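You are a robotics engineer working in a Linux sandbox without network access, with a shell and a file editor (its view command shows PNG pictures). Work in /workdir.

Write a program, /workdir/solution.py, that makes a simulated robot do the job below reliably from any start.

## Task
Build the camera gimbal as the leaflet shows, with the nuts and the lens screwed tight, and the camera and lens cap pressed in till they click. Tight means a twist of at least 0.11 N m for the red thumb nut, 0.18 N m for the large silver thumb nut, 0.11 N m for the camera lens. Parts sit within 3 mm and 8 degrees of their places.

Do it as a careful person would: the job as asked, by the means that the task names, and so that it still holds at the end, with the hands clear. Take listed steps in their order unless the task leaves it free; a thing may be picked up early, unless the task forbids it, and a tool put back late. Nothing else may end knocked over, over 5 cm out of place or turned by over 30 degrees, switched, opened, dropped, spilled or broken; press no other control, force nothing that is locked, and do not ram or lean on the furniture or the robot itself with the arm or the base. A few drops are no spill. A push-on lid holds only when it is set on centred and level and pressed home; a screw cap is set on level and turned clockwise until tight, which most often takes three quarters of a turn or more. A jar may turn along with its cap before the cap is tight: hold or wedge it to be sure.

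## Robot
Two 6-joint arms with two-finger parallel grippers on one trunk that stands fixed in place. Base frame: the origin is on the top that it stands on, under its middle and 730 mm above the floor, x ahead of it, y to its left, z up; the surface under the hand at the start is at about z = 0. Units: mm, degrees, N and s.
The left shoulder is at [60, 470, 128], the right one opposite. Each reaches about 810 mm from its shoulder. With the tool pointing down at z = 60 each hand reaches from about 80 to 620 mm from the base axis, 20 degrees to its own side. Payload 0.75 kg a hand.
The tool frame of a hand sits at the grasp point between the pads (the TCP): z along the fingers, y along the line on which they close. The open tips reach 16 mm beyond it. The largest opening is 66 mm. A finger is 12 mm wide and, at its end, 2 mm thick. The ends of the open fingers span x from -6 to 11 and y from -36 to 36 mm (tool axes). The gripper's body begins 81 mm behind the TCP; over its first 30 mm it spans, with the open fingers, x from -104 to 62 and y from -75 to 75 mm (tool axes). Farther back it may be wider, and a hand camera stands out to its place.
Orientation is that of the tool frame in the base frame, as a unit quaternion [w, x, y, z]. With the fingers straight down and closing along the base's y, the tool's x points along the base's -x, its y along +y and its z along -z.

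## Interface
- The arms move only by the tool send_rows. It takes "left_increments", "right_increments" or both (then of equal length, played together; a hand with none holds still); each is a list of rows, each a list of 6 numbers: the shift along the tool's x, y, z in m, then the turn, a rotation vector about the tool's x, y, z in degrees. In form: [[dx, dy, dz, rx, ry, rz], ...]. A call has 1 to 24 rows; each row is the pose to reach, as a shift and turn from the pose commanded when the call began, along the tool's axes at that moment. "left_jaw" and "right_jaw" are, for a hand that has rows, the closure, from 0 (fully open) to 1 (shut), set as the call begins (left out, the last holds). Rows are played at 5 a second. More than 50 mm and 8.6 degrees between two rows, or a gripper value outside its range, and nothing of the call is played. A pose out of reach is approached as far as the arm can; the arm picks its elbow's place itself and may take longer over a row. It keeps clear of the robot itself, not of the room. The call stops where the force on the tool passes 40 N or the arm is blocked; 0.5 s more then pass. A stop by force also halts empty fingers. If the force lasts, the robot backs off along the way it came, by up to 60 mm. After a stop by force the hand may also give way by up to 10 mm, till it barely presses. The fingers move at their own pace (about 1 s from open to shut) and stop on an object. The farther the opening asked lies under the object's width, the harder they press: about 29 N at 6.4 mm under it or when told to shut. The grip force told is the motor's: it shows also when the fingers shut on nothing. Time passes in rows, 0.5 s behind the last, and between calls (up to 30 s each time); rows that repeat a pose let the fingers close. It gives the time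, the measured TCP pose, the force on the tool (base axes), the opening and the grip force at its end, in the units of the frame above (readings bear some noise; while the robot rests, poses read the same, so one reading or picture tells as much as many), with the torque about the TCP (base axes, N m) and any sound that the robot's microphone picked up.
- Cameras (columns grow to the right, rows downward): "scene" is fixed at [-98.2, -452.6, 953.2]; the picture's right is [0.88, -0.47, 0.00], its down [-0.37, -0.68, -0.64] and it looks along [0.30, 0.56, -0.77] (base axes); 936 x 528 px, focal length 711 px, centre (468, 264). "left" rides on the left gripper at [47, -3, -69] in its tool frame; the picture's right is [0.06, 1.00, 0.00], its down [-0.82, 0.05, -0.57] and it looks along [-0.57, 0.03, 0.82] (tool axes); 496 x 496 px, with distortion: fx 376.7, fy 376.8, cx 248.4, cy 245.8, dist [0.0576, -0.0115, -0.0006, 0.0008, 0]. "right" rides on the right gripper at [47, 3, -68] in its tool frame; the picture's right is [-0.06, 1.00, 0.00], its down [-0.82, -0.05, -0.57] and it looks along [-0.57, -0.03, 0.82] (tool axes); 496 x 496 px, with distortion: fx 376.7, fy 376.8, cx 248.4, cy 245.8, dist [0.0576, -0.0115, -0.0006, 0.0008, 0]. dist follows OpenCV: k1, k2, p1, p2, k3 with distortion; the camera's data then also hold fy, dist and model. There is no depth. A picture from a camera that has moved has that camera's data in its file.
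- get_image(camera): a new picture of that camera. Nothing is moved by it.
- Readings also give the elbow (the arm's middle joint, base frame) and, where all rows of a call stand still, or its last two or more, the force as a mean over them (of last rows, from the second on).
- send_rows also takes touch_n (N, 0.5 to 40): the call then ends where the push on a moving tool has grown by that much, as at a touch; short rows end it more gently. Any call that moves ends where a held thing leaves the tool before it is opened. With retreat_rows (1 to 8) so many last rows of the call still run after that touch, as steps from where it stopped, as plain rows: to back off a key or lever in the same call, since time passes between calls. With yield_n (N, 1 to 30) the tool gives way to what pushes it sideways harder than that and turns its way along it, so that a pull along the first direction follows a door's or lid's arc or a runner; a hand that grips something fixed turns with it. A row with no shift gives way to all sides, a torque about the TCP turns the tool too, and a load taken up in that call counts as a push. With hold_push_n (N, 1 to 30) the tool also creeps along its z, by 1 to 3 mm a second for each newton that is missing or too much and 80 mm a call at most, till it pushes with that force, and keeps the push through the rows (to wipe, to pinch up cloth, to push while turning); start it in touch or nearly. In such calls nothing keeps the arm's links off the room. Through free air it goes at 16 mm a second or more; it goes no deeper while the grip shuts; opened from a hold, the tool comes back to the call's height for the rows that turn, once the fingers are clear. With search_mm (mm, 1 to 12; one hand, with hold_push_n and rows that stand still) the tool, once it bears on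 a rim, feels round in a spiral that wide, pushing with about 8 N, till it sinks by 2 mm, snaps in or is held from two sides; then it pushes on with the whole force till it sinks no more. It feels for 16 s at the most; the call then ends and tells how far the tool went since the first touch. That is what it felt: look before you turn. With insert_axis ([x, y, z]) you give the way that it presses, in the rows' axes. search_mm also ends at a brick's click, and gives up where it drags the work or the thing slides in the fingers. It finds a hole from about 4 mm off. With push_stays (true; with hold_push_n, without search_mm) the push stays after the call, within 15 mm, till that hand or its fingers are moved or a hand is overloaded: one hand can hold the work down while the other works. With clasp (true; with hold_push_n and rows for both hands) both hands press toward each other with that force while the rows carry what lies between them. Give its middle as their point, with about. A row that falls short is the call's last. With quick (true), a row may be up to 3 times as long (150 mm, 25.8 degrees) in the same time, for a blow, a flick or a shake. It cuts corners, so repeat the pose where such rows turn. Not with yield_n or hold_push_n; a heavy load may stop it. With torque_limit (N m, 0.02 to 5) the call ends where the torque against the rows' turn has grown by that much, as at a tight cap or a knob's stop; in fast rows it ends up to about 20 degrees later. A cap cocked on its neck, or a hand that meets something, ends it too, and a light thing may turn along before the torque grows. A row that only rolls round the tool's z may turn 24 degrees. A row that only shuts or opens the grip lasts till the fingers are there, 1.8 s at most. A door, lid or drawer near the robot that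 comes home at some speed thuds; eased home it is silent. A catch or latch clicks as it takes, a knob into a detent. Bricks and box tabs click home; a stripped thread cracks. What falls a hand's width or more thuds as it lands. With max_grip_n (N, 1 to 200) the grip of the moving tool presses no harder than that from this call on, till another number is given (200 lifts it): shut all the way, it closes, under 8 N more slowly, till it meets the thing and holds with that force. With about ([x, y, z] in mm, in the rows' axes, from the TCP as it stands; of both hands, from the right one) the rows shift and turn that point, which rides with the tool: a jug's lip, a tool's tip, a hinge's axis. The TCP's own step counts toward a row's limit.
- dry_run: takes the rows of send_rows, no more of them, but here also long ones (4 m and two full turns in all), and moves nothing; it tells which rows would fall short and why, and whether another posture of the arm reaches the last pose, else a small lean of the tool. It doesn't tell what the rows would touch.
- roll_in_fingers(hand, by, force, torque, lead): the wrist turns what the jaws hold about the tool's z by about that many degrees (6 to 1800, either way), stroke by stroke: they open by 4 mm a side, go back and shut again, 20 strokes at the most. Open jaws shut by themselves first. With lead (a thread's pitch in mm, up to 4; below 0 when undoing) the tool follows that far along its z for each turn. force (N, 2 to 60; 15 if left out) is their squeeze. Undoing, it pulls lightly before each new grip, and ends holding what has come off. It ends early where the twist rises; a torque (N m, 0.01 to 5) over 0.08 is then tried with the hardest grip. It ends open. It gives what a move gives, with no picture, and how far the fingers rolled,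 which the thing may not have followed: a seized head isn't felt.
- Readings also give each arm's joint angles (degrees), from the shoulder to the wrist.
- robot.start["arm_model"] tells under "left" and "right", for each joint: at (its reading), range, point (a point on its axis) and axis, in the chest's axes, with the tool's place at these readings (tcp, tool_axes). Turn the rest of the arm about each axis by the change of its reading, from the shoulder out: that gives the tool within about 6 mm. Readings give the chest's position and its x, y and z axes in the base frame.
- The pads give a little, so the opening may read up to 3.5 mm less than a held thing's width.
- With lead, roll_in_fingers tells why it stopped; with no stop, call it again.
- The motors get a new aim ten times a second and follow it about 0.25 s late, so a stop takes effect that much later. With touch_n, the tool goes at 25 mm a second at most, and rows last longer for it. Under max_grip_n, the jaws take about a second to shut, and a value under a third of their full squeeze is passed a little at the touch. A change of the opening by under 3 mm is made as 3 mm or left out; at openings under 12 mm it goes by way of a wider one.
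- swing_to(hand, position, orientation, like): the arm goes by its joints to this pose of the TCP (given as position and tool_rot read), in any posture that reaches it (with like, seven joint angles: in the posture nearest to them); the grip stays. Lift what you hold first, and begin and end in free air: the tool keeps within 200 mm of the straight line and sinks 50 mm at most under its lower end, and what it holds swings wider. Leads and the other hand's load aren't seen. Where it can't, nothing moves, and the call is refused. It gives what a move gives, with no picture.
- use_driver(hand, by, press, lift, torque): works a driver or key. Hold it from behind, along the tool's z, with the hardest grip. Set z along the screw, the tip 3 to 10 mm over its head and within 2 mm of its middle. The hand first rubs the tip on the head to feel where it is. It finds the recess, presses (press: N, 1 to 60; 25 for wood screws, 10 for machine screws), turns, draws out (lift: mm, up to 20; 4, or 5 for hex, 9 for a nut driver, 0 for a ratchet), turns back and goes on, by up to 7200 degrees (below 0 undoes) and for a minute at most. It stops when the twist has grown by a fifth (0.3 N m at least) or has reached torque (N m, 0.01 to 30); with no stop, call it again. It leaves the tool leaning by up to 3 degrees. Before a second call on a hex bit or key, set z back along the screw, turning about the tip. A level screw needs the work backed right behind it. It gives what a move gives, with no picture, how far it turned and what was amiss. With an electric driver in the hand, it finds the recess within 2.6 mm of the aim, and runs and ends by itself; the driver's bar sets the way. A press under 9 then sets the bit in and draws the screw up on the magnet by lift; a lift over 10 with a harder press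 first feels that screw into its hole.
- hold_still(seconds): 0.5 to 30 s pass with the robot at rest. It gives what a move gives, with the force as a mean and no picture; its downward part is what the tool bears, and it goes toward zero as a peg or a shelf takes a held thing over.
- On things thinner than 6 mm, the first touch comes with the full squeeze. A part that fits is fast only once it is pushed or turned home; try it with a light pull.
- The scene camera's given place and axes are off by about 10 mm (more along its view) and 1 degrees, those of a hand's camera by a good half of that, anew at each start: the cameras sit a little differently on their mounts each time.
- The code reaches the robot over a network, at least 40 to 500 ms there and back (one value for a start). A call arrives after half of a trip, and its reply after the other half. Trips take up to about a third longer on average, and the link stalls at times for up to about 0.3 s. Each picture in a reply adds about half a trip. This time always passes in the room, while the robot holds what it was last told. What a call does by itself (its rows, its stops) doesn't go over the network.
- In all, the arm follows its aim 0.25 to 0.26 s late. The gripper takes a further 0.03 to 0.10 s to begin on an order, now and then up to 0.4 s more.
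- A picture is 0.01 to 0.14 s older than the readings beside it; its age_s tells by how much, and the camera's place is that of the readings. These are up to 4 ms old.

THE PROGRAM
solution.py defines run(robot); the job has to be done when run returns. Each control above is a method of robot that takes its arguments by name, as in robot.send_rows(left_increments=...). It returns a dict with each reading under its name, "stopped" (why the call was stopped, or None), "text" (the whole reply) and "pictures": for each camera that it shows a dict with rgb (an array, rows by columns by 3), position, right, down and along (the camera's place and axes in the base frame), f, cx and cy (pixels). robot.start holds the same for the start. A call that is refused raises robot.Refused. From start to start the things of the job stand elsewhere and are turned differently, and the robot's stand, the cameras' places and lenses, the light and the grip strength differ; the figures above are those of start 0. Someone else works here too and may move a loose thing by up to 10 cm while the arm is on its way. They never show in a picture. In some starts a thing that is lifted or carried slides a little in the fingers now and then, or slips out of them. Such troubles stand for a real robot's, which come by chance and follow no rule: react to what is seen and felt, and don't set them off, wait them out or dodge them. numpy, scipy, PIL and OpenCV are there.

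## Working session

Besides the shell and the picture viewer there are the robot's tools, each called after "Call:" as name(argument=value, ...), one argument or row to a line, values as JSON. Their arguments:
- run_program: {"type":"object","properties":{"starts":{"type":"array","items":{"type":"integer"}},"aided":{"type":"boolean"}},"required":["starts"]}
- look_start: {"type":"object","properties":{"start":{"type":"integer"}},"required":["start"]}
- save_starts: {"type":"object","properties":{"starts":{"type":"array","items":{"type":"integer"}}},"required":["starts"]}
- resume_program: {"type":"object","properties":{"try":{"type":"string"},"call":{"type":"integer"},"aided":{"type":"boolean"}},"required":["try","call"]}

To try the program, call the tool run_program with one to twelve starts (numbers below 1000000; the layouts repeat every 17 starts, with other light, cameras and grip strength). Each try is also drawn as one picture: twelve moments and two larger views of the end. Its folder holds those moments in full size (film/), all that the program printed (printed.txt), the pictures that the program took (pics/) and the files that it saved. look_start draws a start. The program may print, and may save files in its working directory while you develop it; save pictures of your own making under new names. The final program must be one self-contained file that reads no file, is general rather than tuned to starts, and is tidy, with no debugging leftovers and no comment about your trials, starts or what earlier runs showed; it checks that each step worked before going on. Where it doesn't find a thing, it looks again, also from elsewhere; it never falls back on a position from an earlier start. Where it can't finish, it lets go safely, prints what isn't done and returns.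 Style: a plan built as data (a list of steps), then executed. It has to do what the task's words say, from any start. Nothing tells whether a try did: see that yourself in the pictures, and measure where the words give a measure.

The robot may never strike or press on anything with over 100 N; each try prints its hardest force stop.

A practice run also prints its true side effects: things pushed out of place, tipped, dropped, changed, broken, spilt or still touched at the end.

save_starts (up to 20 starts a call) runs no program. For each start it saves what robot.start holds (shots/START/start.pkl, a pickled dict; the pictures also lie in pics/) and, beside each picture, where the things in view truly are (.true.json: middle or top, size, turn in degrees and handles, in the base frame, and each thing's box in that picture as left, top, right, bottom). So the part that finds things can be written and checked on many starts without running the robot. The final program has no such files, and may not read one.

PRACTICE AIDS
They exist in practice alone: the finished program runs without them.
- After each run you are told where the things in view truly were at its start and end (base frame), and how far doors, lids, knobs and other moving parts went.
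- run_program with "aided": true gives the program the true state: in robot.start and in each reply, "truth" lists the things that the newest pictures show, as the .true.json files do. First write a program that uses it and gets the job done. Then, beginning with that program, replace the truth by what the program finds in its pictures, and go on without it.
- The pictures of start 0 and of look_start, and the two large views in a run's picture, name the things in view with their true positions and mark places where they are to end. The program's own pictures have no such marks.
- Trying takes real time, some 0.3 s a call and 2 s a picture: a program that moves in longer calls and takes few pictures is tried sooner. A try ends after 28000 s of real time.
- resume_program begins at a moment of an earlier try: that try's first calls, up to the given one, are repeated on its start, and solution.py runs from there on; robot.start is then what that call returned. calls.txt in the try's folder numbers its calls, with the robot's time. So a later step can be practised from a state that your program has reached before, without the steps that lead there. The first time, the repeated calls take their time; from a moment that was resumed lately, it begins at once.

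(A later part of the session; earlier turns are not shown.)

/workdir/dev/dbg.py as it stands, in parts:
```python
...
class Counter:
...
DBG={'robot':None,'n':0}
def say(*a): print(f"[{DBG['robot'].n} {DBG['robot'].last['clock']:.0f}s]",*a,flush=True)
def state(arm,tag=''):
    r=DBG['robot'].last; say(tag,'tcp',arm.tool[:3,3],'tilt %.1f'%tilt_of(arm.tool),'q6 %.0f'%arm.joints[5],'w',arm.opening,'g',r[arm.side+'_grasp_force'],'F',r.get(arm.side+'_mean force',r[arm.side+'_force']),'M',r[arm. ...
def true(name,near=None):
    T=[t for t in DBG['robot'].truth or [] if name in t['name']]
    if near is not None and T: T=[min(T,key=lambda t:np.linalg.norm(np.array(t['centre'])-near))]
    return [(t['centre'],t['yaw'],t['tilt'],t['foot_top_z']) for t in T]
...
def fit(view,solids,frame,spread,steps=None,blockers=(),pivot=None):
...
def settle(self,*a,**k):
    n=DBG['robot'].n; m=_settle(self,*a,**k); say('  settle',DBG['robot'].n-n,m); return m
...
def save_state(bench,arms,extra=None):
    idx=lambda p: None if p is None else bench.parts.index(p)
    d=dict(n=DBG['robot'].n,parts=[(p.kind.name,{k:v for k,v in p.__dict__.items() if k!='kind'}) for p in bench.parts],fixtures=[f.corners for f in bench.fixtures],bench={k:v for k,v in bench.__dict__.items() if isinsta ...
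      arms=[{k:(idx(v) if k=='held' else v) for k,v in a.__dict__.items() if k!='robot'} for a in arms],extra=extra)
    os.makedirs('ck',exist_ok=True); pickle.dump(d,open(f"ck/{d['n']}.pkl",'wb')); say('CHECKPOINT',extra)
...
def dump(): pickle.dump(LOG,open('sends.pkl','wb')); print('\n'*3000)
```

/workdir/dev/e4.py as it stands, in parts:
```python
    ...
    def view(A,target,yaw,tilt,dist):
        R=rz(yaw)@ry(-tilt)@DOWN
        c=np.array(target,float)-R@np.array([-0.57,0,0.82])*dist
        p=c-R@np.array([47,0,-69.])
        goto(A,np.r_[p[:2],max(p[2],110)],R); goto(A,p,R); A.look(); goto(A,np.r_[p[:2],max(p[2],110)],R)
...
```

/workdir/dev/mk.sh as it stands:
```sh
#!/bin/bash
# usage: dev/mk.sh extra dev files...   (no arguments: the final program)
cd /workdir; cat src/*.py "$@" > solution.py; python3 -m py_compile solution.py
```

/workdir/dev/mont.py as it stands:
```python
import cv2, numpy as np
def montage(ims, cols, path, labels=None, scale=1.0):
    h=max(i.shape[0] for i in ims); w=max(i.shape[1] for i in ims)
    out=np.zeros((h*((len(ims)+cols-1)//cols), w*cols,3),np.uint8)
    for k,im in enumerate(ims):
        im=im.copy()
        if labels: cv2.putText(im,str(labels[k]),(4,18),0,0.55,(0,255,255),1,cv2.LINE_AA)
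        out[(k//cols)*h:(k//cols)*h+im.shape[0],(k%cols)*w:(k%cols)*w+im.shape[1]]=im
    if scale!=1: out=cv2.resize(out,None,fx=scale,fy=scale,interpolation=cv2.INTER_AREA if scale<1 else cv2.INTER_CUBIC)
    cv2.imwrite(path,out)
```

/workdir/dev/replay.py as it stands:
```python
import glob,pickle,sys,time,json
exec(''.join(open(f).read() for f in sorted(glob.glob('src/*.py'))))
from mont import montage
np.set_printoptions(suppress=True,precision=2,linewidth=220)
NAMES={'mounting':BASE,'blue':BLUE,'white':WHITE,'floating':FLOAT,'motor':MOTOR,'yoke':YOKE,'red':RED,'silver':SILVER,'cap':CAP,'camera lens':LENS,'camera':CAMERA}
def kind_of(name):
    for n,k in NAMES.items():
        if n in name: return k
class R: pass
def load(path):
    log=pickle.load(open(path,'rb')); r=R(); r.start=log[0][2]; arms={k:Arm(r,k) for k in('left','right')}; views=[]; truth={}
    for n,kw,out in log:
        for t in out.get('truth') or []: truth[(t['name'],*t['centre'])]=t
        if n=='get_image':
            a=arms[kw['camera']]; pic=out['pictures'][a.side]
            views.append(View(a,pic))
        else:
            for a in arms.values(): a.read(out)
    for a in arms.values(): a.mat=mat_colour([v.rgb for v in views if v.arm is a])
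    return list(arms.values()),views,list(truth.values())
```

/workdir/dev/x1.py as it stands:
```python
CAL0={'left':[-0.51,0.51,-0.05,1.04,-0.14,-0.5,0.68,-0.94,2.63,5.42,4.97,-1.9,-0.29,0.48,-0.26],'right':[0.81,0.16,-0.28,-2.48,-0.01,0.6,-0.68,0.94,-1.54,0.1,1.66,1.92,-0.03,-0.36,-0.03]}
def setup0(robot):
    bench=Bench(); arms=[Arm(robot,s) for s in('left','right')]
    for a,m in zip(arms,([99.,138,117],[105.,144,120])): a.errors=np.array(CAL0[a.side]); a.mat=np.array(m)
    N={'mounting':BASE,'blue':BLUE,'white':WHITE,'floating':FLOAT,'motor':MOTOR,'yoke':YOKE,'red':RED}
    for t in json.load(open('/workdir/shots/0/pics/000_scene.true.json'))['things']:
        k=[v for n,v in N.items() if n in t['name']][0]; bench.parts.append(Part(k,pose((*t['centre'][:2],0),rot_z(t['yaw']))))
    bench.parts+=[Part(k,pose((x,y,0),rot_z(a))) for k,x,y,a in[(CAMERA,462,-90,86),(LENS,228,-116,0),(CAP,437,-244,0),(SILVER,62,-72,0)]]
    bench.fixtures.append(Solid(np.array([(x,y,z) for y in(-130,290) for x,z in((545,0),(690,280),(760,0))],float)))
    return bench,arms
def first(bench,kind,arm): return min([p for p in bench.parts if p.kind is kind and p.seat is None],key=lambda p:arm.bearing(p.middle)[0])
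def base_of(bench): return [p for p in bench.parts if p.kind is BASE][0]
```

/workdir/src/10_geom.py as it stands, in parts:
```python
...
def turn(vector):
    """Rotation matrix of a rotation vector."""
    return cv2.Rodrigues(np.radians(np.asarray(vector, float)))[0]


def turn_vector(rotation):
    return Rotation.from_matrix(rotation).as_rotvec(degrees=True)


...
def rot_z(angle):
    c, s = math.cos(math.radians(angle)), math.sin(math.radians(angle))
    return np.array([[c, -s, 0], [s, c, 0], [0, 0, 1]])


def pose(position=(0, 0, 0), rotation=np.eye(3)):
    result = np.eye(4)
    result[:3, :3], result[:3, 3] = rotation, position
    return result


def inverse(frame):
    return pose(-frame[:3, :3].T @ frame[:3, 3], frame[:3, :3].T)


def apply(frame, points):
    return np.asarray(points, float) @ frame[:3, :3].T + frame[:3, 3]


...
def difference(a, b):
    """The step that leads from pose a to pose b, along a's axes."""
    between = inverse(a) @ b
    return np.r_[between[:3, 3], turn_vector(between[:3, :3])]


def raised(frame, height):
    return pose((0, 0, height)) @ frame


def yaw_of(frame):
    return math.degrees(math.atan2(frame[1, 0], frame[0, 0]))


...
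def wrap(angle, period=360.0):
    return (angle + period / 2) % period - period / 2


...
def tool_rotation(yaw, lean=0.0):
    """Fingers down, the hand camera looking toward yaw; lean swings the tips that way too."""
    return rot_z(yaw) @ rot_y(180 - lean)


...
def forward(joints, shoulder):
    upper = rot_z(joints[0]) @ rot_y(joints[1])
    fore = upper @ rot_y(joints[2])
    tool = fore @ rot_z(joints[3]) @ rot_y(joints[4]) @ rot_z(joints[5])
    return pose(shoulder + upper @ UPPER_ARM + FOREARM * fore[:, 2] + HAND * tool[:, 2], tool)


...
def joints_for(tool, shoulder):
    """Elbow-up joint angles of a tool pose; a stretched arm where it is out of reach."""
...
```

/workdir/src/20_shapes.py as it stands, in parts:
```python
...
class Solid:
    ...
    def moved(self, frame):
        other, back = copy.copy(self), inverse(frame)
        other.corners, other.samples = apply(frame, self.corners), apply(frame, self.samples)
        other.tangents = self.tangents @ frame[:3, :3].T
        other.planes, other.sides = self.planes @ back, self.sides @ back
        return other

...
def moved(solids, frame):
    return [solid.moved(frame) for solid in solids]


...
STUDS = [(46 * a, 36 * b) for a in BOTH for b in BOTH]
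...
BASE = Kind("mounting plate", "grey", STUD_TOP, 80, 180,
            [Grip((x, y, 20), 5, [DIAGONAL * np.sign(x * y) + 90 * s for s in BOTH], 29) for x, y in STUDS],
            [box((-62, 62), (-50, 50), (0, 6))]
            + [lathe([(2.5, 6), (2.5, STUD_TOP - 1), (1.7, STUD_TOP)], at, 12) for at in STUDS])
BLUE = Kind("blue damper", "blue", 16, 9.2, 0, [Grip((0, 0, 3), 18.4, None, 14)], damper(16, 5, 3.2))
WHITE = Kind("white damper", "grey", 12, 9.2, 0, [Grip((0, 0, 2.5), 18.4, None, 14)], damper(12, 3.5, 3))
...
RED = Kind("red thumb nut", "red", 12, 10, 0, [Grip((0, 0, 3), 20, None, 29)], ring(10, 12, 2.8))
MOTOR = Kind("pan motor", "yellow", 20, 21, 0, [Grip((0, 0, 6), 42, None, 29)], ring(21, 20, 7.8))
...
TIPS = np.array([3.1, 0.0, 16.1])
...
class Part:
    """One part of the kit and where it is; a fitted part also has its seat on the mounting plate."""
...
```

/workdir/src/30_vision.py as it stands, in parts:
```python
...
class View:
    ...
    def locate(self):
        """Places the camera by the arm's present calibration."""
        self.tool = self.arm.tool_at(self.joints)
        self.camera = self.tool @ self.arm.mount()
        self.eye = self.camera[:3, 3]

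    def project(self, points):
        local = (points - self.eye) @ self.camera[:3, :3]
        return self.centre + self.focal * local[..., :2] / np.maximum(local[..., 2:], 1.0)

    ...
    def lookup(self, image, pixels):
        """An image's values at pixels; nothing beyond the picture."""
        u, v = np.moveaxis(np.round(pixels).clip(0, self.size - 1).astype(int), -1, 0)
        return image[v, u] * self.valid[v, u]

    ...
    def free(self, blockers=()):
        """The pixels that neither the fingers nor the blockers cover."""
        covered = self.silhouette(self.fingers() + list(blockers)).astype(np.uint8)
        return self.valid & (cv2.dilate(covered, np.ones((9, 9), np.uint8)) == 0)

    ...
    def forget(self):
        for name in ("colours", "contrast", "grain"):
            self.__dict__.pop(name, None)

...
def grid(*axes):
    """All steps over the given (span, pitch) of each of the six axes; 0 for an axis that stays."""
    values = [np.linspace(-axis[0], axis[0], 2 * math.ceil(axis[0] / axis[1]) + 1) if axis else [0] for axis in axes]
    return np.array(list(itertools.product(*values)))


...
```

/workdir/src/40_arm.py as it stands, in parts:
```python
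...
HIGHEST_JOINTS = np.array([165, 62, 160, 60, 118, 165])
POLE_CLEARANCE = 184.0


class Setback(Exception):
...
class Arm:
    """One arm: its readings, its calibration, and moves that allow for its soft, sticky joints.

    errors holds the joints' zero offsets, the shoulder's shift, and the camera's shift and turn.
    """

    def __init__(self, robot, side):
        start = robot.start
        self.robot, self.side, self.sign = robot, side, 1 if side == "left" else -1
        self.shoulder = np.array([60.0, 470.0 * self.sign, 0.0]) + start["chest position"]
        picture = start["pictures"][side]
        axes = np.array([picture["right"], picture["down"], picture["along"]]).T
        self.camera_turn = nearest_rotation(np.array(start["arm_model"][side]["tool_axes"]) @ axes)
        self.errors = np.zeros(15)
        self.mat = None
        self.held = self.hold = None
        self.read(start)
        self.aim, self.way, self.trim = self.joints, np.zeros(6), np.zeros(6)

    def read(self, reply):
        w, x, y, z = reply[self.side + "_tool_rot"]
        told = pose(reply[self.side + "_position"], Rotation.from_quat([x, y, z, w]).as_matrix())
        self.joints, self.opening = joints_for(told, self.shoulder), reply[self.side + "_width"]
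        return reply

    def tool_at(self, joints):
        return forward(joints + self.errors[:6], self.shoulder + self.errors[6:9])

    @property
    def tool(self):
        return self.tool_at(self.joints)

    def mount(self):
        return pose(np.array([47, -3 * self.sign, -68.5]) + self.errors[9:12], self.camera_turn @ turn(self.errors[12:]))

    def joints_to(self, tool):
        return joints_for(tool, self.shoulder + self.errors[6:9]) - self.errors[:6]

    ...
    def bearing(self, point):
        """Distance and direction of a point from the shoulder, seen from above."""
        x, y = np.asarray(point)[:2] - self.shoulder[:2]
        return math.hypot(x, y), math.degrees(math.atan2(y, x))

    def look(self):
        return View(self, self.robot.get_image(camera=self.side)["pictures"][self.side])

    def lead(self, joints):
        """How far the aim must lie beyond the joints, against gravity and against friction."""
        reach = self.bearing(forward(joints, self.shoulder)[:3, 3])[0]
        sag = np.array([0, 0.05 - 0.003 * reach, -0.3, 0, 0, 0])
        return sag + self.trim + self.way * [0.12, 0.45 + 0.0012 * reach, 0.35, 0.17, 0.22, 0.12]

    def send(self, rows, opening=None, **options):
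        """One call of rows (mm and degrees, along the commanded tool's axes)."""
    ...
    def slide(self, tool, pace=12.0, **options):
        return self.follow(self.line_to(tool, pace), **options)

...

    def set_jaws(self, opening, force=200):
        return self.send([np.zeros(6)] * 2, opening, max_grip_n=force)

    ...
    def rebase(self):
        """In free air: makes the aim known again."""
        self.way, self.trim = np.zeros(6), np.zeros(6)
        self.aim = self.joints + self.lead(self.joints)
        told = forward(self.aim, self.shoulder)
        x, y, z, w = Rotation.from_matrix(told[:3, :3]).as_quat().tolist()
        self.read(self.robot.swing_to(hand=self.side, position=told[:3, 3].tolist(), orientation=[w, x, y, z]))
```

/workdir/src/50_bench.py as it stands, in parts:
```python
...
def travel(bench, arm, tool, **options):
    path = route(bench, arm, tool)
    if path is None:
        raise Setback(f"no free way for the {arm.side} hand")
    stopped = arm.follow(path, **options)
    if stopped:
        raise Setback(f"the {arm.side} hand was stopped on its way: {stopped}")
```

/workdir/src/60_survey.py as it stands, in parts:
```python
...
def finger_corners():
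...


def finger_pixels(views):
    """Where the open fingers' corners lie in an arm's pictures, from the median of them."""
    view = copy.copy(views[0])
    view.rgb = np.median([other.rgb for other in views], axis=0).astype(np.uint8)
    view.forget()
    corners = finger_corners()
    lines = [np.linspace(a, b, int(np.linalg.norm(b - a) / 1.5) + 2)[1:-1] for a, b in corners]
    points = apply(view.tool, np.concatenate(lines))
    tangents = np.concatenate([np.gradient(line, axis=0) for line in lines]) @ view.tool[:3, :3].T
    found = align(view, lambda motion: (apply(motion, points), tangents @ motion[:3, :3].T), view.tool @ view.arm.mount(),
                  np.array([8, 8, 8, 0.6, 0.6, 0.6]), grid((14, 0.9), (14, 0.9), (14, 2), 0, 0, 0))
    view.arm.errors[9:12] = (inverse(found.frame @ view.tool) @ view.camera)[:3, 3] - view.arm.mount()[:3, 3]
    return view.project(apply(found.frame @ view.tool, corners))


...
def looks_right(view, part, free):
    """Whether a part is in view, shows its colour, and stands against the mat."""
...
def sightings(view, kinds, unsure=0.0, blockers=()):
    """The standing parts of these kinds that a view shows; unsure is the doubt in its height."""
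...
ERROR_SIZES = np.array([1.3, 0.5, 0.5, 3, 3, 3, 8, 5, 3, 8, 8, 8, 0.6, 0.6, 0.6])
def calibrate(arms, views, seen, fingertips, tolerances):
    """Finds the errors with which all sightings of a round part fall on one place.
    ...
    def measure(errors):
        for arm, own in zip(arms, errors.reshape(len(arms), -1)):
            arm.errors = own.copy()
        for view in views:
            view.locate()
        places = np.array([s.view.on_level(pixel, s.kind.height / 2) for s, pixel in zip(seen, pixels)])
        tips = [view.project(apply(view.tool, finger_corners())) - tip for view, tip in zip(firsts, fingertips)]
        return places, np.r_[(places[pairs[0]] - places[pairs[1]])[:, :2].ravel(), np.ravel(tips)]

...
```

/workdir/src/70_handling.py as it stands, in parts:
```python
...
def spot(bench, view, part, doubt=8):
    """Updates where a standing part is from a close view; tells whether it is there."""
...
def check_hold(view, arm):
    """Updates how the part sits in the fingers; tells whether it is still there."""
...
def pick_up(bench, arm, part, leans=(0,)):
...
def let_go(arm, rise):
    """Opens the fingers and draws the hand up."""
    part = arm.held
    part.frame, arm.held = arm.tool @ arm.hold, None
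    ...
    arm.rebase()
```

```bash
cd /workdir; grep -v '^$' runs/015_start0/printed.txt | cut -c1-200
```

```text
[6 9s] left r 190 h 3 0 cal [244.83 479.61   1.01] raw -0.13 12.5 2
[11 18s] left r 340 h 2 0 cal [395.97 481.44  -0.17] raw 0.03 5.1 1
[18 29s] left r 480 h 0 0 cal [534.09 470.02  -1.38] raw 0.03 4.8 3
[23 39s] left r 191 h -43 0 cal [197.73 343.66   1.36] raw 0.25 16.7 1
[28 48s] left r 191 h -43 90 cal [195.65 337.91   1.21] raw 0.15 10.7 1
[35 62s] left r 191 h -43 -90 cal [200.54 344.97   1.31] raw 0.16 6.9 2
[40 71s] left r 266 h -70 0 cal [146.49 224.01   1.59] raw 1.12 6.6 1
[45 79s] left r 414 h -58 0 cal [278.12 123.57   0.79] raw 1.62 6.6 1
[51 88s] left r 419 h -40 0 cal [376.21 203.91   0.05] raw 0.93 7.7 2
[56 97s] left r 465 h -62 0 cal [278.32  62.92   0.64] raw 1.92 5.6 1
[62 105s] left r 444 h -67 0 cal [227.88  64.7    0.83] raw 1.92 7.5 2
[72 123s] right r 236 h 36 0 cal [ 245.13 -334.42   -0.48] raw 0.78 8.9 4
[78 133s] right r 372 h 24 0 cal [ 395.96 -322.47   -0.83] raw 0.75 6.0 2
[84 142s] right r 361 h 48 0 cal [ 296.49 -203.24   -0.15] raw 1.38 5.6 2
[91 153s] right r 266 h 70 0 cal [ 146.91 -224.96   -0.18] raw 1.18 5.1 3
[97 163s] right r 266 h 70 90 cal [ 153.33 -222.04    0.14] raw 1.41 8.1 2
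[105 178s] right r 266 h 70 -90 cal [ 146.27 -221.56   -0.24] raw 1.20 8.3 3
[111 189s] right r 470 h 61 0 cal [288.68 -64.3    0.05] raw 1.73 5.8 2
[120 203s] right r 491 h 20 0 cal [ 515.55 -300.79   -0.88] raw 0.87 5.4 5
[127 215s] right r 313 h 63 0 cal [ 198.33 -193.86   -0.18] raw 1.27 9.4 3
```

```bash
cd /workdir; cat > dev/t18.py <<'EOF'
exec(open('dev/replay.py').read())
cv2.setNumThreads(1)
for s in sys.argv[1:]:
    arms,views,truth=load(f'runs/012_start{s}/log.pkl')
    tips=[finger_pixels([v for v in views if v.arm is a]) for a in arms]
    for v in views: v.locate()
    ROUND=[BLUE,WHITE,RED,MOTOR]
    seen=[x for v in views for x in sightings(v,ROUND,10)]
    calibrate(arms,views,seen,tips,np.geomspace(30,1,14))
    out=[]
    for v in views:
        for t in truth:
            k=kind_of(t['name'])
            if k not in ROUND: continue
            p=Part(k,pose((*t['centre'][:2],0)))
            if not v.lookup(v.free(),v.project(p.middle)) or np.linalg.norm(p.middle-v.eye)>420: continue
            f=fit(v,k.solids,p.frame,(9,9,0,0,0,0),grid((4,1),(4,1),0,0,0,0)); p.frame=f.frame
            if f.quality>.6 and looks_right(v,p,v.free()):
                out.append((v.arm.side,v.joints,(v.project(p.middle)-v.centre)/v.focal,np.r_[t['centre'][:2],k.height/2],k.name))
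        v.forget()
    pickle.dump(dict(obs=out,tips={a.side:(t-[v for v in views if v.arm is a][0].centre)/[v for v in views if v.arm is a][0].focal for a,t in zip(arms,tips)},turn={a.side:a.camera_turn for a in arms},sh={a.side:a.shoulder for a in arms},err={a.side:a.errors for a in arms}),open(f'dev/obs{s}.pkl','wb')); print(s,len(out))
EOF
(python3 dev/t18.py 0 1 2 3 4 & python3 dev/t18.py 5 6 7 8; wait)
cat > dev/t19.py <<'EOF'
exec(open('dev/replay.py').read())
def model(p,q,sh,ct,sign):
    T=pose(sh+p[6:9],turn((p[15],p[16],0)))@forward(q+p[:6],np.zeros(3))
    return T,pose(np.array([47,-3*sign,-68.5])+p[9:12],ct@turn(p[12:15]))
for s in range(9):
    D=pickle.load(open(f'dev/obs{s}.pkl','rb'))
    for side,sign in(('left',1),('right',-1)):
        O=[o for o in D['obs'] if o[0]==side]
        def res(p,pri):
            r=[]
            for _,q,u,P,_ in O:
                T,M=model(p,q,D['sh'][side],D['turn'][side],sign); l=apply(inverse(T@M),P); r+=list((l[:2]/l[2]-u)*377)
            l=apply(inverse(M),finger_corners()); r+=list(((l[...,:2]/l[...,2:]-D['tips'][side])*377).ravel())
            return np.r_[r,p/pri*.4]
        for tilt in(1e-3,1):
            pri=np.r_[ERROR_SIZES*2,tilt,tilt]
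            R=least_squares(res,np.r_[D['err'][side],0,0],args=(pri,),loss='soft_l1',f_scale=.6)
            n=2*len(O); rms=np.sqrt(np.mean(R.fun[:n].clip(-2,2)**2))
            if tilt==1: print(s,side[0],len(O),'%.2f %.2f'%(r0,rms),R.x[:6],R.x[6:9].round(1),R.x[15:],R.x[9:12].round(1),R.x[12:15].round(1))
            r0=rms
EOF
python3 dev/t19.py
```

```text
5 65
6 34
7 76
8 96
0 84
1 82
2 70
3 84
4 75
0 l 56 0.54 0.45 [-0.31  0.27 -0.05  1.04 -0.11 -0.49] [-1.2 -1.4  0.4] [ 0.19 -0.35] [ 5.4  4.9 -1.9] [-0.3  0.5 -0.3]
0 r 28 0.42 0.41 [ 0.6   0.12 -0.41 -2.48  0.12  0.53] [-1.9  2.6 -2.8] [-0.09 -0.17] [0.1 1.7 2. ] [-0.1 -0.4 -0. ]
1 l 66 0.48 0.48 [ 0.81 -0.11  0.35 -2.5   1.38 -2.32] [ 6.5  2.4 -0.2] [-0.22 -0.11] [1.  4.5 2. ] [-0.7  0.4  0.6]
1 r 16 0.32 0.30 [-0.17  0.27  0.11  0.   -0.13 -0.06] [-0.7 -0.5  0.4] [0.4  0.05] [-3.5  1.9  5. ] [ 0.2  0.1 -0.6]
2 l 57 0.43 0.43 [-0.04 -0.28  0.63 -0.08  0.36  0.98] [4.7 0.7 1.1] [0.02 0.02] [ 0.4  1.3 -4.6] [ 0.2 -0.2 -0.4]
2 r 13 0.24 0.10 [ 0.22 -0.31 -0.17 -0.73  0.95 -1.5 ] [ 2.3 -0.1 -3. ] [0.27 0.24] [  3.8  -2.2 -13.7] [-0.1  0.5 -0. ]
3 l 65 0.64 0.56 [ 0.52 -0.37  0.15 -1.73  0.04  1.48] [0.8 1.7 0.1] [-0.22  0.34] [-3.1  2.4  0.9] [0.2 0.  0.2]
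3 r 19 0.49 0.26 [ 0.42 -0.51  0.47 -1.    0.07 -2.18] [ 4.2 -1.1 -0.1] [0.26 0.47] [-5.9 -0.8  3.7] [0.4 0.2 0.4]
4 l 60 0.52 0.47 [ 0.96  0.54 -0.48 -2.91  1.48 -0.24] [3.  2.9 0.2] [-0.41 -0.06] [2.5 6.6 1.8] [-0.   0.8 -0.4]
4 r 15 0.21 0.19 [ 0.79  0.4   0.08 -2.59 -1.88  0.8 ] [-5.3  1.4  0.2] [ 0.26 -0.08] [-1.9 -2.6  0.9] [ 0.3 -0.2 -0.3]
5 l 47 0.53 0.43 [ 1.43  0.03 -0.13 -4.36  0.11  3.  ] [-0.3  4.2 -0.7] [-0.55  0.1 ] [ 0.  -1.6 -9.6] [-0.3 -0.5  0.3]
5 r 18 0.66 0.32 [ 0.72  0.69  0.09 -2.23 -0.86 -1.68] [-3.1  1.1  0.7] [-0.11 -0.8 ] [ 3.3  0.1 -0.5] [-0.3 -0.4 -0.1]
6 l 6 0.27 0.27 [-0.94  0.25  0.24  3.54  2.76 -0.68] [ 8.4 -2.  -1.5] [-0.08 -0.11] [-10.5  -0.9   9.6] [-0.2  0.   0.3]
6 r 28 0.59 0.56 [ 0.61 -1.04  0.   -1.42  1.21  0.9 ] [5.  1.5 2.4] [-0.92  0.8 ] [-3.9 -1.8  2.9] [-0.3  0.3 -0. ]
7 l 56 0.43 0.43 [-0.03 -0.22  0.48  0.07  0.75 -1.84] [ 5.2 -0.4  1.1] [0.1  0.01] [-11.4  -3.3   3.1] [ 0.   0.2 -0.2]
7 r 20 0.32 0.25 [-0.08 -0.82  0.56 -0.28  1.36 -3.36] [4.9 1.6 1.5] [-0.67 -0.03] [-0.6 -2.1 -8. ] [-0.4 -0.3  0.7]
8 l 72 0.51 0.50 [ 0.33  0.29 -0.02 -1.11  0.15 -0.77] [0.6 1.8 0.3] [-0.25 -0.17] [-5.1  4.1 -3.7] [ 0.2  0.1 -0.2]
8 r 24 0.36 0.36 [ 0.59  0.1  -0.49 -1.55  1.74 -4.38] [5.1 0.8 0.5] [-0.2   0.26] [-2.9 -0.2  7.2] [-0.2  0.1 -0.2]
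```

```bash
cd /workdir; cat > dev/t17.py <<'EOF'
exec(open('dev/replay.py').read())
L=pickle.load(open(sys.argv[1],'rb'))
def jac(q,sh):
    T=forward(q,sh); J=[]
    for u in np.eye(6):
        T2=forward(q+.01*u,sh); J.append(np.r_[(T2[:3,3]-T[:3,3])/1000/np.radians(.01),turn_vector(T2[:3,:3]@T[:3,:3].T)/.01])
    return np.array(J)
for n,s,aim,q,F,M,way,hp,st in L:
    sh=np.array([59.8,470*(1 if s=='left' else -1),127.9])
    if F[2]>3 and not st: print(n,(aim-q)[[1,2,4]],-(jac(q,sh)@np.r_[F,M])[[1,2,4]])
EOF
python3 dev/t17.py runs/014_start0/sends.pkl
```

```text
8 [ 0.43 -0.31  0.08] [ 1.47  0.51 -0.6 ]
9 [ 0.88  0.73 -0.01] [4.04 4.63 0.44]
10 [1.38 1.04 0.05] [6.01 6.5  0.39]
25 [0.3  0.54 0.11] [1.98 1.56 0.19]
26 [0.61 0.72 0.11] [3.83 3.46 0.64]
27 [0.91 0.9  0.13] [5.47 4.56 0.66]
28 [1.2  1.08 0.14] [6.53 4.84 0.48]
29 [1.51 1.27 0.14] [7.97 6.25 0.72]
30 [1.82 1.45 0.14] [9.53 7.91 1.21]
31 [2.12 1.63 0.16] [11.04  8.84  1.29]
32 [2.48 1.72 0.33] [12.25 10.29  1.58]
42 [ 0.13  0.45 -0.12] [1.61 1.19 0.23]
43 [ 0.35  0.63 -0.14] [3.12 1.78 0.11]
44 [ 0.59  0.73 -0.11] [4.92 3.52 0.53]
45 [ 0.83  0.88 -0.11] [5.72 3.47 0.29]
46 [1.2  0.77 0.25] [8.42 5.77 0.63]
47 [1.44 0.91 0.25] [8.49 6.2  0.93]
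48 [1.68 1.05 0.25] [9.12 7.11 1.38]
49 [1.92 1.2  0.25] [9.06 6.29 0.95]
```

```bash
cd /workdir; python3 - <<'EOF'
s=open('src/40_arm.py').read()
s=s.replace("errors holds the joints' zero offsets, the shoulder's shift, and the camera's shift and turn.","errors holds the joints' zero offsets, the shoulder's shift, the camera's shift and turn, and\n    the shoulder's tilt.")
s=s.replace("self.errors = np.zeros(15)","self.set_errors(np.zeros(17))")
s=s.replace('''    def tool_at(self, joints):
        return forward(joints + self.errors[:6], self.shoulder + self.errors[6:9])
''','''    def set_errors(self, errors):
        self.errors = errors.copy()
        self.stand = pose(self.shoulder + errors[6:9], turn((*errors[15:], 0)))
        self.mount = pose(np.array([47, -3 * self.sign, -68.5]) + errors[9:12], self.camera_turn @ turn(errors[12:15]))

    def tool_at(self, joints):
        return self.stand @ forward(joints + self.errors[:6], 0)
''')
s=s.replace('''    def mount(self):
        return pose(np.array([47, -3 * self.sign, -68.5]) + self.errors[9:12], self.camera_turn @ turn(self.errors[12:]))

''','')
s=s.replace("return joints_for(tool, self.shoulder + self.errors[6:9]) - self.errors[:6]","return joints_for(inverse(self.stand) @ tool, 0) - self.errors[:6]")
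s=s.replace("POLE_CLEARANCE = 184.0\n","POLE_CLEARANCE = 184.0\nSTIFFNESS = 4900.0  # N mm per degree, at shoulder and elbow\n")
s=s.replace('''    def set_jaws(self''','''    def lever(self, joints):
        """How far the tool sinks for a radian of the shoulder and of the elbow."""
        sunk = [self.tool_at(joints)[2, 3] - self.tool_at(joints + 0.1 * unit)[2, 3] for unit in np.eye(6)[1:3]]
        return np.array([0, *sunk, 0, 0, 0]) / math.radians(0.1)

    def shoulder_step(self, joints, depth):
        return np.array([0, math.degrees(depth / self.lever(joints)[1]), 0, 0, 0, 0])

    def aim_at(self, aim, rows=3, **options):
        origin = forward(self.aim, self.shoulder)
        steps = np.linspace(self.aim, aim, rows + 1)[1:]
        return self.send([difference(origin, forward(step, self.shoulder)) for step in [*steps, aim, aim]], **options)

    def dip(self, depth):
        """Lowers the tool by the shoulder alone, while the other joints stick; gives how far it went."""
        before, self.way[1] = self.tool[2, 3], 1
        aim = self.aim.copy()
        aim[1] = (self.joints + self.shoulder_step(self.joints, depth) + self.lead(self.joints))[1]
        self.aim_at(aim)
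        return before - self.tool[2, 3]

    def bear_down(self, force, **options):
        """Presses straight down with about that force, or sinks some millimetres where nothing resists."""
        self.way, self.trim = np.array([0, 1, 0, 0, 0, 0.0]), np.zeros(6)
        return self.aim_at(self.joints + self.lead(self.joints) + force * self.lever(self.joints) / STIFFNESS, **options)

    def set_jaws(self''')
open('src/40_arm.py','w').write(s)
for f in ('src/30_vision.py','src/60_survey.py'):
    s=open(f).read()
    s=s.replace("arm.mount()","arm.mount")
    s=s.replace("view.arm.errors[9:12] = (inverse(found.frame @ view.tool) @ view.camera)[:3, 3] - view.arm.mount[:3, 3]","shift = (inverse(found.frame @ view.tool) @ view.camera - view.arm.mount)[:3, 3]\n    view.arm.set_errors(view.arm.errors + np.r_[np.zeros(9), shift, np.zeros(5)])")
    s=s.replace("8, 8, 8, 0.6, 0.6, 0.6])\n\n\ndef calibrate","8, 8, 8, 0.6, 0.6, 0.6, 0.3, 0.3])\n\n\ndef calibrate").replace("arm.errors = own.copy()","arm.set_errors(own)")
    open(f,'w').write(s)
EOF
grep -n "ERROR_SIZES =" src/*.py
cat > dev/t20.py <<'EOF'
exec(open('dev/replay.py').read())
arms,views,truth=load('runs/012_start0/log.pkl'); D=pickle.load(open('dev/obs0.pkl','rb')); TT=pickle.load(open('runs/015_start0/touch.pkl','rb'))
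for a in arms:
    O=[o for o in D['obs'] if o[0]==a.side]
    def res(p):
        a.set_errors(p); r=[]
        for _,q,u,P,_ in O:
            l=apply(inverse(a.tool_at(q)@a.mount),P); r+=list((l[:2]/l[2]-u)*377)
        l=apply(inverse(a.mount),finger_corners()); r+=list(((l[...,:2]/l[...,2:]-D['tips'][a.side])*377).ravel())
        return np.r_[r,p/ERROR_SIZES*.3,[3*(apply(a.tool_at(q),TIPS)[2]+.1) for s,q in TT if s==a.side]]
    R=least_squares(res,np.zeros(17),loss='soft_l1',f_scale=.6); print(R.x.round(2).tolist(),np.std(R.fun[:2*len(O)]),R.fun[2*len(O)+24+17:]/3)
EOF
python3 dev/t20.py
```

```text
src/60_survey.py:111:ERROR_SIZES = np.array([1.3, 0.5, 0.5, 3, 3, 3, 8, 5, 3, 8, 8, 8, 0.6, 0.6, 0.6, 0.3, 0.3])
[-0.31, 0.49, -0.17, 1.05, -0.04, -0.46, -1.25, -1.13, -0.22, 5.46, 4.91, -1.92, -0.3, 0.51, -0.27, 0.02, -0.41] 0.47077382899963255 [ 0.08  0.08 -0.02  0.06 -0.11  0.03 -0.08  0.16  0.15  0.04 -0.14]
[0.63, 0.14, -0.42, -2.48, 0.12, 0.52, -1.42, 2.52, -1.51, 0.14, 1.68, 1.96, -0.07, -0.38, -0.03, -0.16, -0.06] 0.4219406712779636 [ 0.03 -0.1   0.13 -0.07  0.25 -0.14  0.03  0.04 -0.07]
```

```bash
cd /workdir; python3 - <<'EOF'
s=open('dev/x1.py').read()
s=s.replace(s[s.index("CAL0="):s.index("def setup0")],"CAL0={'left':[-0.31, 0.49, -0.17, 1.05, -0.04, -0.46, -1.25, -1.13, -0.22, 5.46, 4.91, -1.92, -0.3, 0.51, -0.27, 0.02, -0.41],'right':[0.63, 0.14, -0.42, -2.48, 0.12, 0.52, -1.42, 2.52, -1.51, 0.14, 1.68, 1.96, -0.07, -0.38, -0.03, -0.16, -0.06]}\n")
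s=s.replace("a.errors=np.array(CAL0[a.side])","a.set_errors(np.array(CAL0[a.side]))")
s+='''
def Fz(arm): r=DBG['robot'].last; return r.get(arm.side+'_mean force',r[arm.side+'_force'])[2]
def track(bench,view,arm):
    base=base_of(bench); stack=[p for p in bench.parts if p.seat is not None]
    solids=BASE.solids+[s for p in stack for s in moved(p.kind.solids,p.seat)]
    f=fit(view,solids,base.frame,(4,4,.2,.1,.1,4),grid((6,1.2),(6,1.2),0,0,0,(6,1.5)),arm.held.solids() if arm.held else [])
    base.frame=pose((*f.frame[:2,3],0),rot_z(yaw_of(f.frame)))
    for p in stack: p.frame=base.frame@p.seat
    return f
def local(bench,view,arm,solids):
    base=base_of(bench)
    f=fit(view,solids,base.frame,(1,1,.01,.01,.01,.01),None,arm.held.solids() if arm.held else [])
    return f.frame[:2,3]-base.frame[:2,3]
def goal_of(bench,arm,seat,yaw,bias=(0,0)):
    def goal(z):
        F=pose((*bias,0))@base_of(bench).frame@pose((*seat[:2,3],z),seat[:3,:3]); per=arm.held.kind.period or 1
        return min((F@pose(rotation=rot_z(a))@inverse(arm.hold) for a in range(0,360,per)),key=lambda T:abs(wrap(yaw_of(T)+180-yaw)))
    return goal
def depth(bench,arm,seat=np.eye(4)): return apply(inverse(base_of(bench).frame),(arm.tool@arm.hold)[:3,3])-[*seat[:2,3],0]
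def enter(bench,arm,goal,entry,seat,hover=2.0,deep=3.0):
    q=arm.joints_to(goal(entry)); T=arm.tool_at(q-arm.shoulder_step(q,hover))
    arm.slide(raised(T,1),pace=6); arm.settle(T,arm.hold[:3,3]); d0=depth(bench,arm,seat)
    a=arm.dip(d0[2]-entry+deep); d1=depth(bench,arm,seat); say('dip',d0,'->',d1,'F',Fz(arm))
    b=arm.dip(2.5); d2=depth(bench,arm,seat); say('dip2 %.1f'%b,d2,'F',Fz(arm))
    return d2[2]<entry-3
def seated(bench,arm,seat,rise=50):
    p=arm.held; let_go(arm,rise); p.seat=seat; p.frame=base_of(bench).frame@seat
    v=arm.look(); track(bench,v,arm); say('true',true('mounting'),true(p.kind.name.split()[-2] if ' ' in p.kind.name else p.kind.name,p.middle))
def relay(bench,arm,part,xy,leans=(0,15,30,-15)):
    pick_up(bench,arm,part,leans); check_hold(arm.look(),arm); state(arm,'held')
    T=min((pose((*xy,0),rot_z(a))@inverse(arm.hold) for a in range(0,360,15)),key=lambda T:abs(arm.joints_to(T)[5])+abs(arm.joints_to(T)[3]))
    travel(bench,arm,raised(T,40)); arm.slide(raised(T,2),pace=8); state(arm,'low'); arm.dip((arm.tool@arm.hold)[2,3]+1); state(arm,'down'); let_go(arm,60)
    spot(bench,arm.look(),part); say('true',true(part.kind.name.split()[0],part.middle))
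def park(bench,arm): travel(bench,arm,pose(arm.shoulder*[1,1,0]+[290,0,200],tool_rotation(0)))
def aim_over(bench,arm,seat,entry,yaw=None,bias=(0,0),look=25,target=None):
    if yaw is None: yaw=arm.bearing(apply(base_of(bench).frame,seat[:3,3]))[1]
    travel(bench,arm,goal_of(bench,arm,seat,yaw)(entry+look))
    v=arm.look(); check_hold(v,arm); track(bench,v,arm)
    if target: local(bench,v,arm,target)
    return goal_of(bench,arm,seat,yaw,bias)
'''
open('dev/x1.py','w').write(s)
EOF
cat > dev/e11.py <<'EOF'
def run(robot):
    robot=DBG['robot']=Counter(robot); bench,arms=setup0(robot); L,R=arms; L.rebase()
    relay(bench,L,base_of(bench),(230,190)); save_state(bench,arms,'moved')
    for i,(stud,bias) in enumerate(zip(STUDS,((0,0),(1,0),(0,1.5),(-2,0)))):
        p=first(bench,BLUE,L); pick_up(bench,L,p,(0,15)); seat=pose((*stud,6))
        for b in (bias,(0,0),(0,0)):
            goal=aim_over(bench,L,seat,47,bias=b,target=[BASE.solids[1+i]]); say('BIAS',b)
            if enter(bench,L,goal,47,seat): break
            L.slide(goal(60))
        else: break
        L.slide(goal_of(bench,L,seat,yaw_of(L.tool)+180)(7),pace=6); say('slid',depth(bench,L,seat),Fz(L))
        L.bear_down(6); say('home',depth(bench,L,seat),Fz(L)); seated(bench,L,seat)
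    save_state(bench,arms,'blue'); dump()
EOF
dev/mk.sh dev/dbg.py dev/x1.py dev/e11.py
```

```text
(no output)
```

Call:
run_program(
  starts=[0],
  aided=true,
)

```text
start 0: the program ran to its end; ended at 134 s after 85 calls; force stops 0; side effects: gb low0 is still touched; picture: runs/016_start0/film.png
truly, at the start (base frame, mm): gimbal mounting plate middle [267.0, 248.0, 24.0], turned 96.0 degrees; tall blue damper middle [299.0, 5.0, 8.0], turned 125.0 degrees; short white damper middle [357.0, 322.0, 6.0], turned 93.0 degrees; tall blue damper middle [224.0, -6.0, 8.0], turned -95.0 degrees; short white damper middle [136.0, 360.0, 6.0], turned -109.0 degrees; tall blue damper middle [351.0, -31.0, 8.0], turned 71.0 degrees; short white damper middle [375.0, 134.0, 6.0], turned 172.0 degrees; tall blue damper middle [431.0, 83.0, 8.0], turned 125.0 degrees; short white damper middle [343.0, 415.0, 6.0], turned 126.0 degrees; floating plate middle [462.0, 280.0, 20.0], turned -90.0 degrees; pan motor middle [479.0, 11.0, 10.0], turned -144.0 degrees; gimbal yoke middle [360.0, -121.0, 33.0], turned 138.0 degrees; red thumb nut middle [300.0, 379.0, 6.0], turned 64.0 degrees; red thumb nut middle [400.0, 28.0, 6.0], turned -59.0 degrees; red thumb nut middle [405.0, -35.0, 6.0], turned 101.0 degrees; red thumb nut middle [468.0, 411.0, 6.0], turned -3.0 degrees
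truly, at the end (base frame, mm): gimbal mounting plate middle [229.0, 193.0, 24.0], turned 76.0 degrees; tall blue damper middle [275.0, 232.0, 70.0], turned 133.0 degrees; short white damper middle [357.0, 322.0, 6.0], turned 93.0 degrees; tall blue damper middle [205.0, 247.0, 14.0], turned -82.0 degrees; short white damper middle [136.0, 360.0, 6.0], turned -109.0 degrees; tall blue damper middle [351.0, -31.0, 8.0], turned 71.0 degrees; short white damper middle [375.0, 134.0, 6.0], turned 172.0 degrees; tall blue damper middle [431.0, 83.0, 8.0], turned 125.0 degrees; floating plate middle [462.0, 280.0, 20.0], turned -90.0 degrees; pan motor middle [479.0, 11.0, 10.0], turned -144.0 degrees; gimbal yoke middle [360.0, -121.0, 33.0], turned 138.0 degrees; red thumb nut middle [300.0, 379.0, 6.0], turned 64.0 degrees; red thumb nut middle [400.0, 28.0, 6.0], turned -59.0 degrees; red thumb nut middle [405.0, -35.0, 6.0], turned 101.0 degrees; red thumb nut middle [468.0, 411.0, 6.0], turned -3.0 degrees; large silver thumb nut middle [63.0, -73.0, 7.0], turned -72.0 degrees
```

```bash
cd /workdir; grep -v '^$' runs/016_start0/printed.txt | cut -c1-200
```

```text
[3 4s]   fit spot q 0.55 n 137 at [267.94 246.67  -0.44] moved [ 0.94 -1.33 -0.44] [-0.    0.    0.94]
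[6 9s]   settle 1 [-0.21 -0.59  1.09]
[9 13s]   fit check_hold q 0.64 n 91 at [267.69 246.52  46.85] moved [ 0.65 -0.77 -0.04] [-0.27 -0.19  0.6 ]
[9 13s] held tcp [299.99 295.87  83.12] tilt 0.6 q6 -4 w 3.8 g 29.2 F [-0.2, -0.1, -4.4] M [0.0, -0.12, 0.0] part [267.69 246.52  46.85]
[11 18s] low tcp [278.26 223.04  38.21] tilt 0.5 q6 6 w 3.8 g 28.9 F [0.2, -0.5, 0.0] M [0.14, -0.03, 0.0] part [229.28 190.34   1.8 ]
[12 20s] down tcp [278.07 223.65  36.01] tilt 0.9 q6 6 w 3.8 g 29.0 F [0.22, 0.96, 7.08] M [0.09, 0.06, -0.02] part [228.97 191.18  -0.43]
[16 25s]   fit spot q 0.71 n 151 at [229.14 191.1   -0.89] moved [ 0.18 -0.08 -0.46] [ 0.   -0.    0.31]
[16 25s] true [([229.0, 192.0, 24.0], 75.0, 0, [0.0, 47.0])]
[16 25s] CHECKPOINT moved
[18 29s]   fit spot q 0.93 n 102 at [223.79  -6.79   0.32] moved [-0.21 -0.79  0.32] [ 0.  0. -0.]
[23 36s]   settle 3 [-0.2   0.08 -1.07]
[27 44s]   fit check_hold q 0.74 n 83 at [207.78 244.51  71.81] moved [ 0.06 -0.17 -0.43] [ 0.27  0.07 -0.  ]
[27 44s]   fit track q 0.77 n 361 at [229.51 190.38  -1.13] moved [ 0.36 -0.72 -0.24] [ 0.1   0.06 -0.31]
[27 44s]   fit local q 0.76 n 52 at [229.05 191.31  -0.  ] moved [-0.46  0.92 -0.  ] [-0. -0.  0.]
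[27 44s] BIAS (0, 0)
[31 50s]   settle 3 [ 0.13  0.34 -0.31]
[32 52s] dip [-0.03 -0.48 48.69] -> [-0.27 -0.34 46.47] F 5.18
[33 54s] dip2 0.0 [-0.37 -0.37 46.47] F 5.37
[36 56s]   fit check_hold q 0.74 n 83 at [207.19 245.25  71.99] moved [ 0.14 -0.13 -0.36] [ 0.38  0.26 -0.  ]
[36 56s]   fit track q 0.78 n 362 at [229.53 190.61  -0.37] moved [ 0.02  0.23 -0.37] [0.12 0.08 0.01]
[36 56s]   fit local q 0.78 n 52 at [229.02 191.47  -0.  ] moved [-0.5   0.85 -0.  ] [-0. -0.  0.]
[36 56s] BIAS (0, 0)
[41 64s]   settle 4 [ 0.45 -0.17  1.05]
[42 65s] dip [-0.44 -0.92 50.06] -> [-0.   -0.56 46.03] F 3.53
[43 67s] dip2 0.1 [-0.03 -0.46 45.93] F 4.96
[46 70s]   fit check_hold q 0.75 n 83 at [205.53 244.98  71.98] moved [ 0.04 -0.1  -0.2 ] [ 0.11 -0.03  0.  ]
[46 70s]   fit track q 0.79 n 361 at [229.45 190.6   -0.38] moved [-0.08 -0.02 -0.38] [ 0.15  0.08 -0.09]
[46 70s]   fit local q 0.78 n 52 at [228.93 191.36  -0.  ] moved [-0.53  0.76 -0.  ] [-0. -0.  0.]
[46 70s] BIAS (0, 0)
[48 74s]   settle 1 [-0.14  0.19 -0.36]
[49 75s] dip [-0.25 -0.26 48.65] -> [-0.53  0.35 45.23] F 3.58
[50 77s] dip2 2.5 [-0.13  0.54 42.71] F -0.17
[51 80s] slid [0.43 0.1  7.87] 1.4
[52 82s] home [0.56 0.48 6.66] 2.33
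[56 86s]   fit track q 0.67 n 375 at [228.7  191.9   -0.35] moved [-0.75  1.31 -0.35] [ 0.15  0.07 -0.01]
[56 86s] true [([229.0, 192.0, 24.0], 75.0, 0, [0.0, 47.0])] [([206.0, 246.0, 14.0], -84.0, 0, [6.0, 22.0])]
[58 92s]   fit spot q 0.91 n 101 at [299.2    4.93   0.3 ] moved [ 0.2  -0.07  0.3 ] [0. 0. 0.]
[61 96s]   settle 1 [-0.   -0.43  0.45]
[65 104s]   fit check_hold q 0.72 n 82 at [274.81 226.17  71.45] moved [ 0.36 -0.45 -0.21] [0.97 0.44 0.01]
[65 104s]   fit track q 0.69 n 162 at [229.1  191.42  -0.22] moved [ 0.4  -0.48 -0.22] [0.03 0.03 0.29]
[65 104s]   fit local q 0.69 n 52 at [229.31 191.24  -0.  ] moved [ 0.21 -0.19 -0.  ] [-0. -0. -0.]
[65 104s] BIAS (1, 0)
[69 110s]   settle 3 [0.03 0.17 0.48]
[70 112s] dip [ 0.16 -1.36 49.47] -> [ 0.27 -0.16 45.77] F 5.23
[71 114s] dip2 0.3 [-0.09  0.   45.46] F 4.7
[74 116s]   fit check_hold q 0.74 n 82 at [275.29 227.71  72.  ] moved [ 0.07 -0.   -0.14] [ 0.22 -0.04  0.  ]
[74 116s]   fit track q 0.70 n 167 at [229.04 192.63  -0.23] moved [-0.06  1.21 -0.23] [0.04 0.06 1.48]
[74 116s]   fit local q 0.68 n 52 at [229.29 192.41  -0.  ] moved [ 0.25 -0.22 -0.  ] [ 0. -0. -0.]
[74 116s] BIAS (0, 0)
[76 120s]   settle 1 [-0.18  0.41  0.26]
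[77 122s] dip [ 0.07 -0.13 49.26] -> [ 0.63  0.73 45.76] F 7.11
[78 124s] dip2 0.0 [ 0.53  0.63 45.76] F 9.49
[81 126s]   fit check_hold q 0.73 n 81 at [274.79 230.12  71.08] moved [ 0.05 -0.02 -0.11] [ 0.2  -0.01  0.  ]
[81 126s]   fit track q 0.65 n 160 at [229.02 192.82  -0.2 ] moved [-0.03  0.19 -0.2 ] [0.04 0.02 0.02]
[81 126s]   fit local q 0.70 n 52 at [229.24 192.55  -0.  ] moved [ 0.22 -0.27 -0.  ] [-0. -0. -0.]
[81 126s] BIAS (0, 0)
[82 129s]   settle 0 [-0.22  0.13  0.63]
[83 131s] dip [-0.2  -0.16 49.62] -> [-0.05  1.12 45.63] F 8.17
[84 133s] dip2 0.0 [-0.13  1.   45.63] F 9.9
[85 134s] CHECKPOINT blue
```

```bash
cd /workdir; python3 - <<'EOF'
import cv2,numpy as np,glob
a=[cv2.imread(f'runs/016_start0/fits/{n:04d}.jpg') for n in (27,65)]
cv2.imwrite('view/a.png',np.hstack([cv2.resize(i,None,fx=.75,fy=.75,interpolation=cv2.INTER_AREA) for i in a])); print(sorted(glob.glob('runs/016_start0/pics/*png')))
EOF
```

```text
['runs/016_start0/pics/000_left.png', 'runs/016_start0/pics/000_right.png', 'runs/016_start0/pics/000_scene.png', 'runs/016_start0/pics/003_left.png', 'runs/016_start0/pics/011_left.png', 'runs/016_start0/pics/020_left.png', 'runs/016_start0/pics/022_left.png', 'runs/016_start0/pics/034_left.png', 'runs/016_start0/pics/045_left.png', 'runs/016_start0/pics/057_left.png', 'runs/016_start0/pics/070_left.png', 'runs/016_start0/pics/073_left.png', 'runs/016_start0/pics/082_left.png', 'runs/016_start0/pics/093_left.png', 'runs/016_start0/pics/101_left.png']
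```

View /workdir/view/a.png

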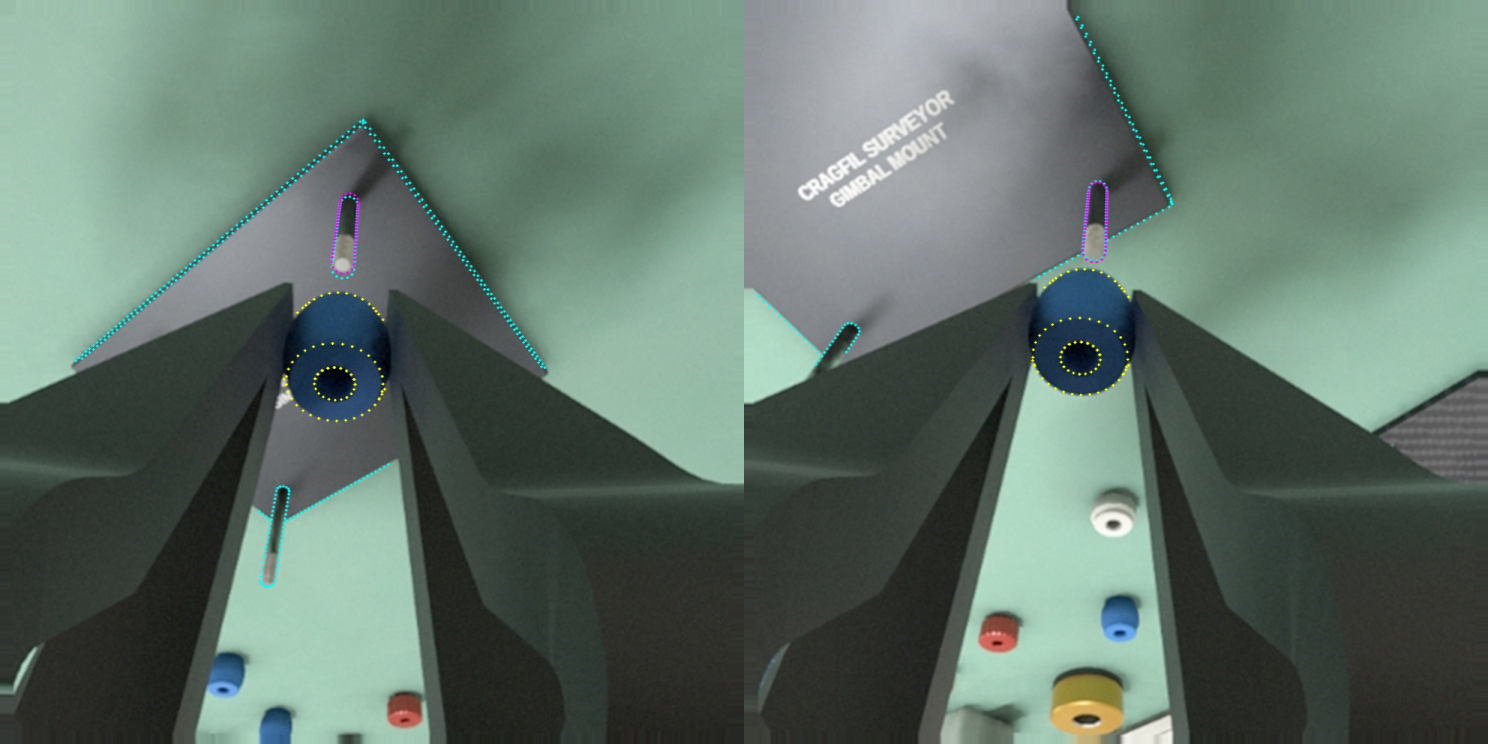

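```bash
cd /workdir; python3 - <<'EOF'
import cv2,numpy as np,glob
out=[]
for n,p,(x,y) in ((27,'022',(226,200)),(65,'073',(228,190))):
    f=cv2.imread(f'runs/016_start0/fits/{n:04d}.jpg')[2*(y-85):2*(y+95),2*(x-50):2*(x+50)]
    r=cv2.imread(f'runs/016_start0/pics/{p}_left.png')[y-85:y+95,x-50:x+50]
    r=(255*(r/255.)**.6).astype(np.uint8)
    out+=[cv2.resize(r,None,fx=4.4,fy=4.4,interpolation=cv2.INTER_CUBIC),cv2.resize(f,None,fx=2.2,fy=2.2,interpolation=cv2.INTER_CUBIC)]
cv2.imwrite('view/a.png',np.hstack(out))
EOF
```

```text
(no output)
```

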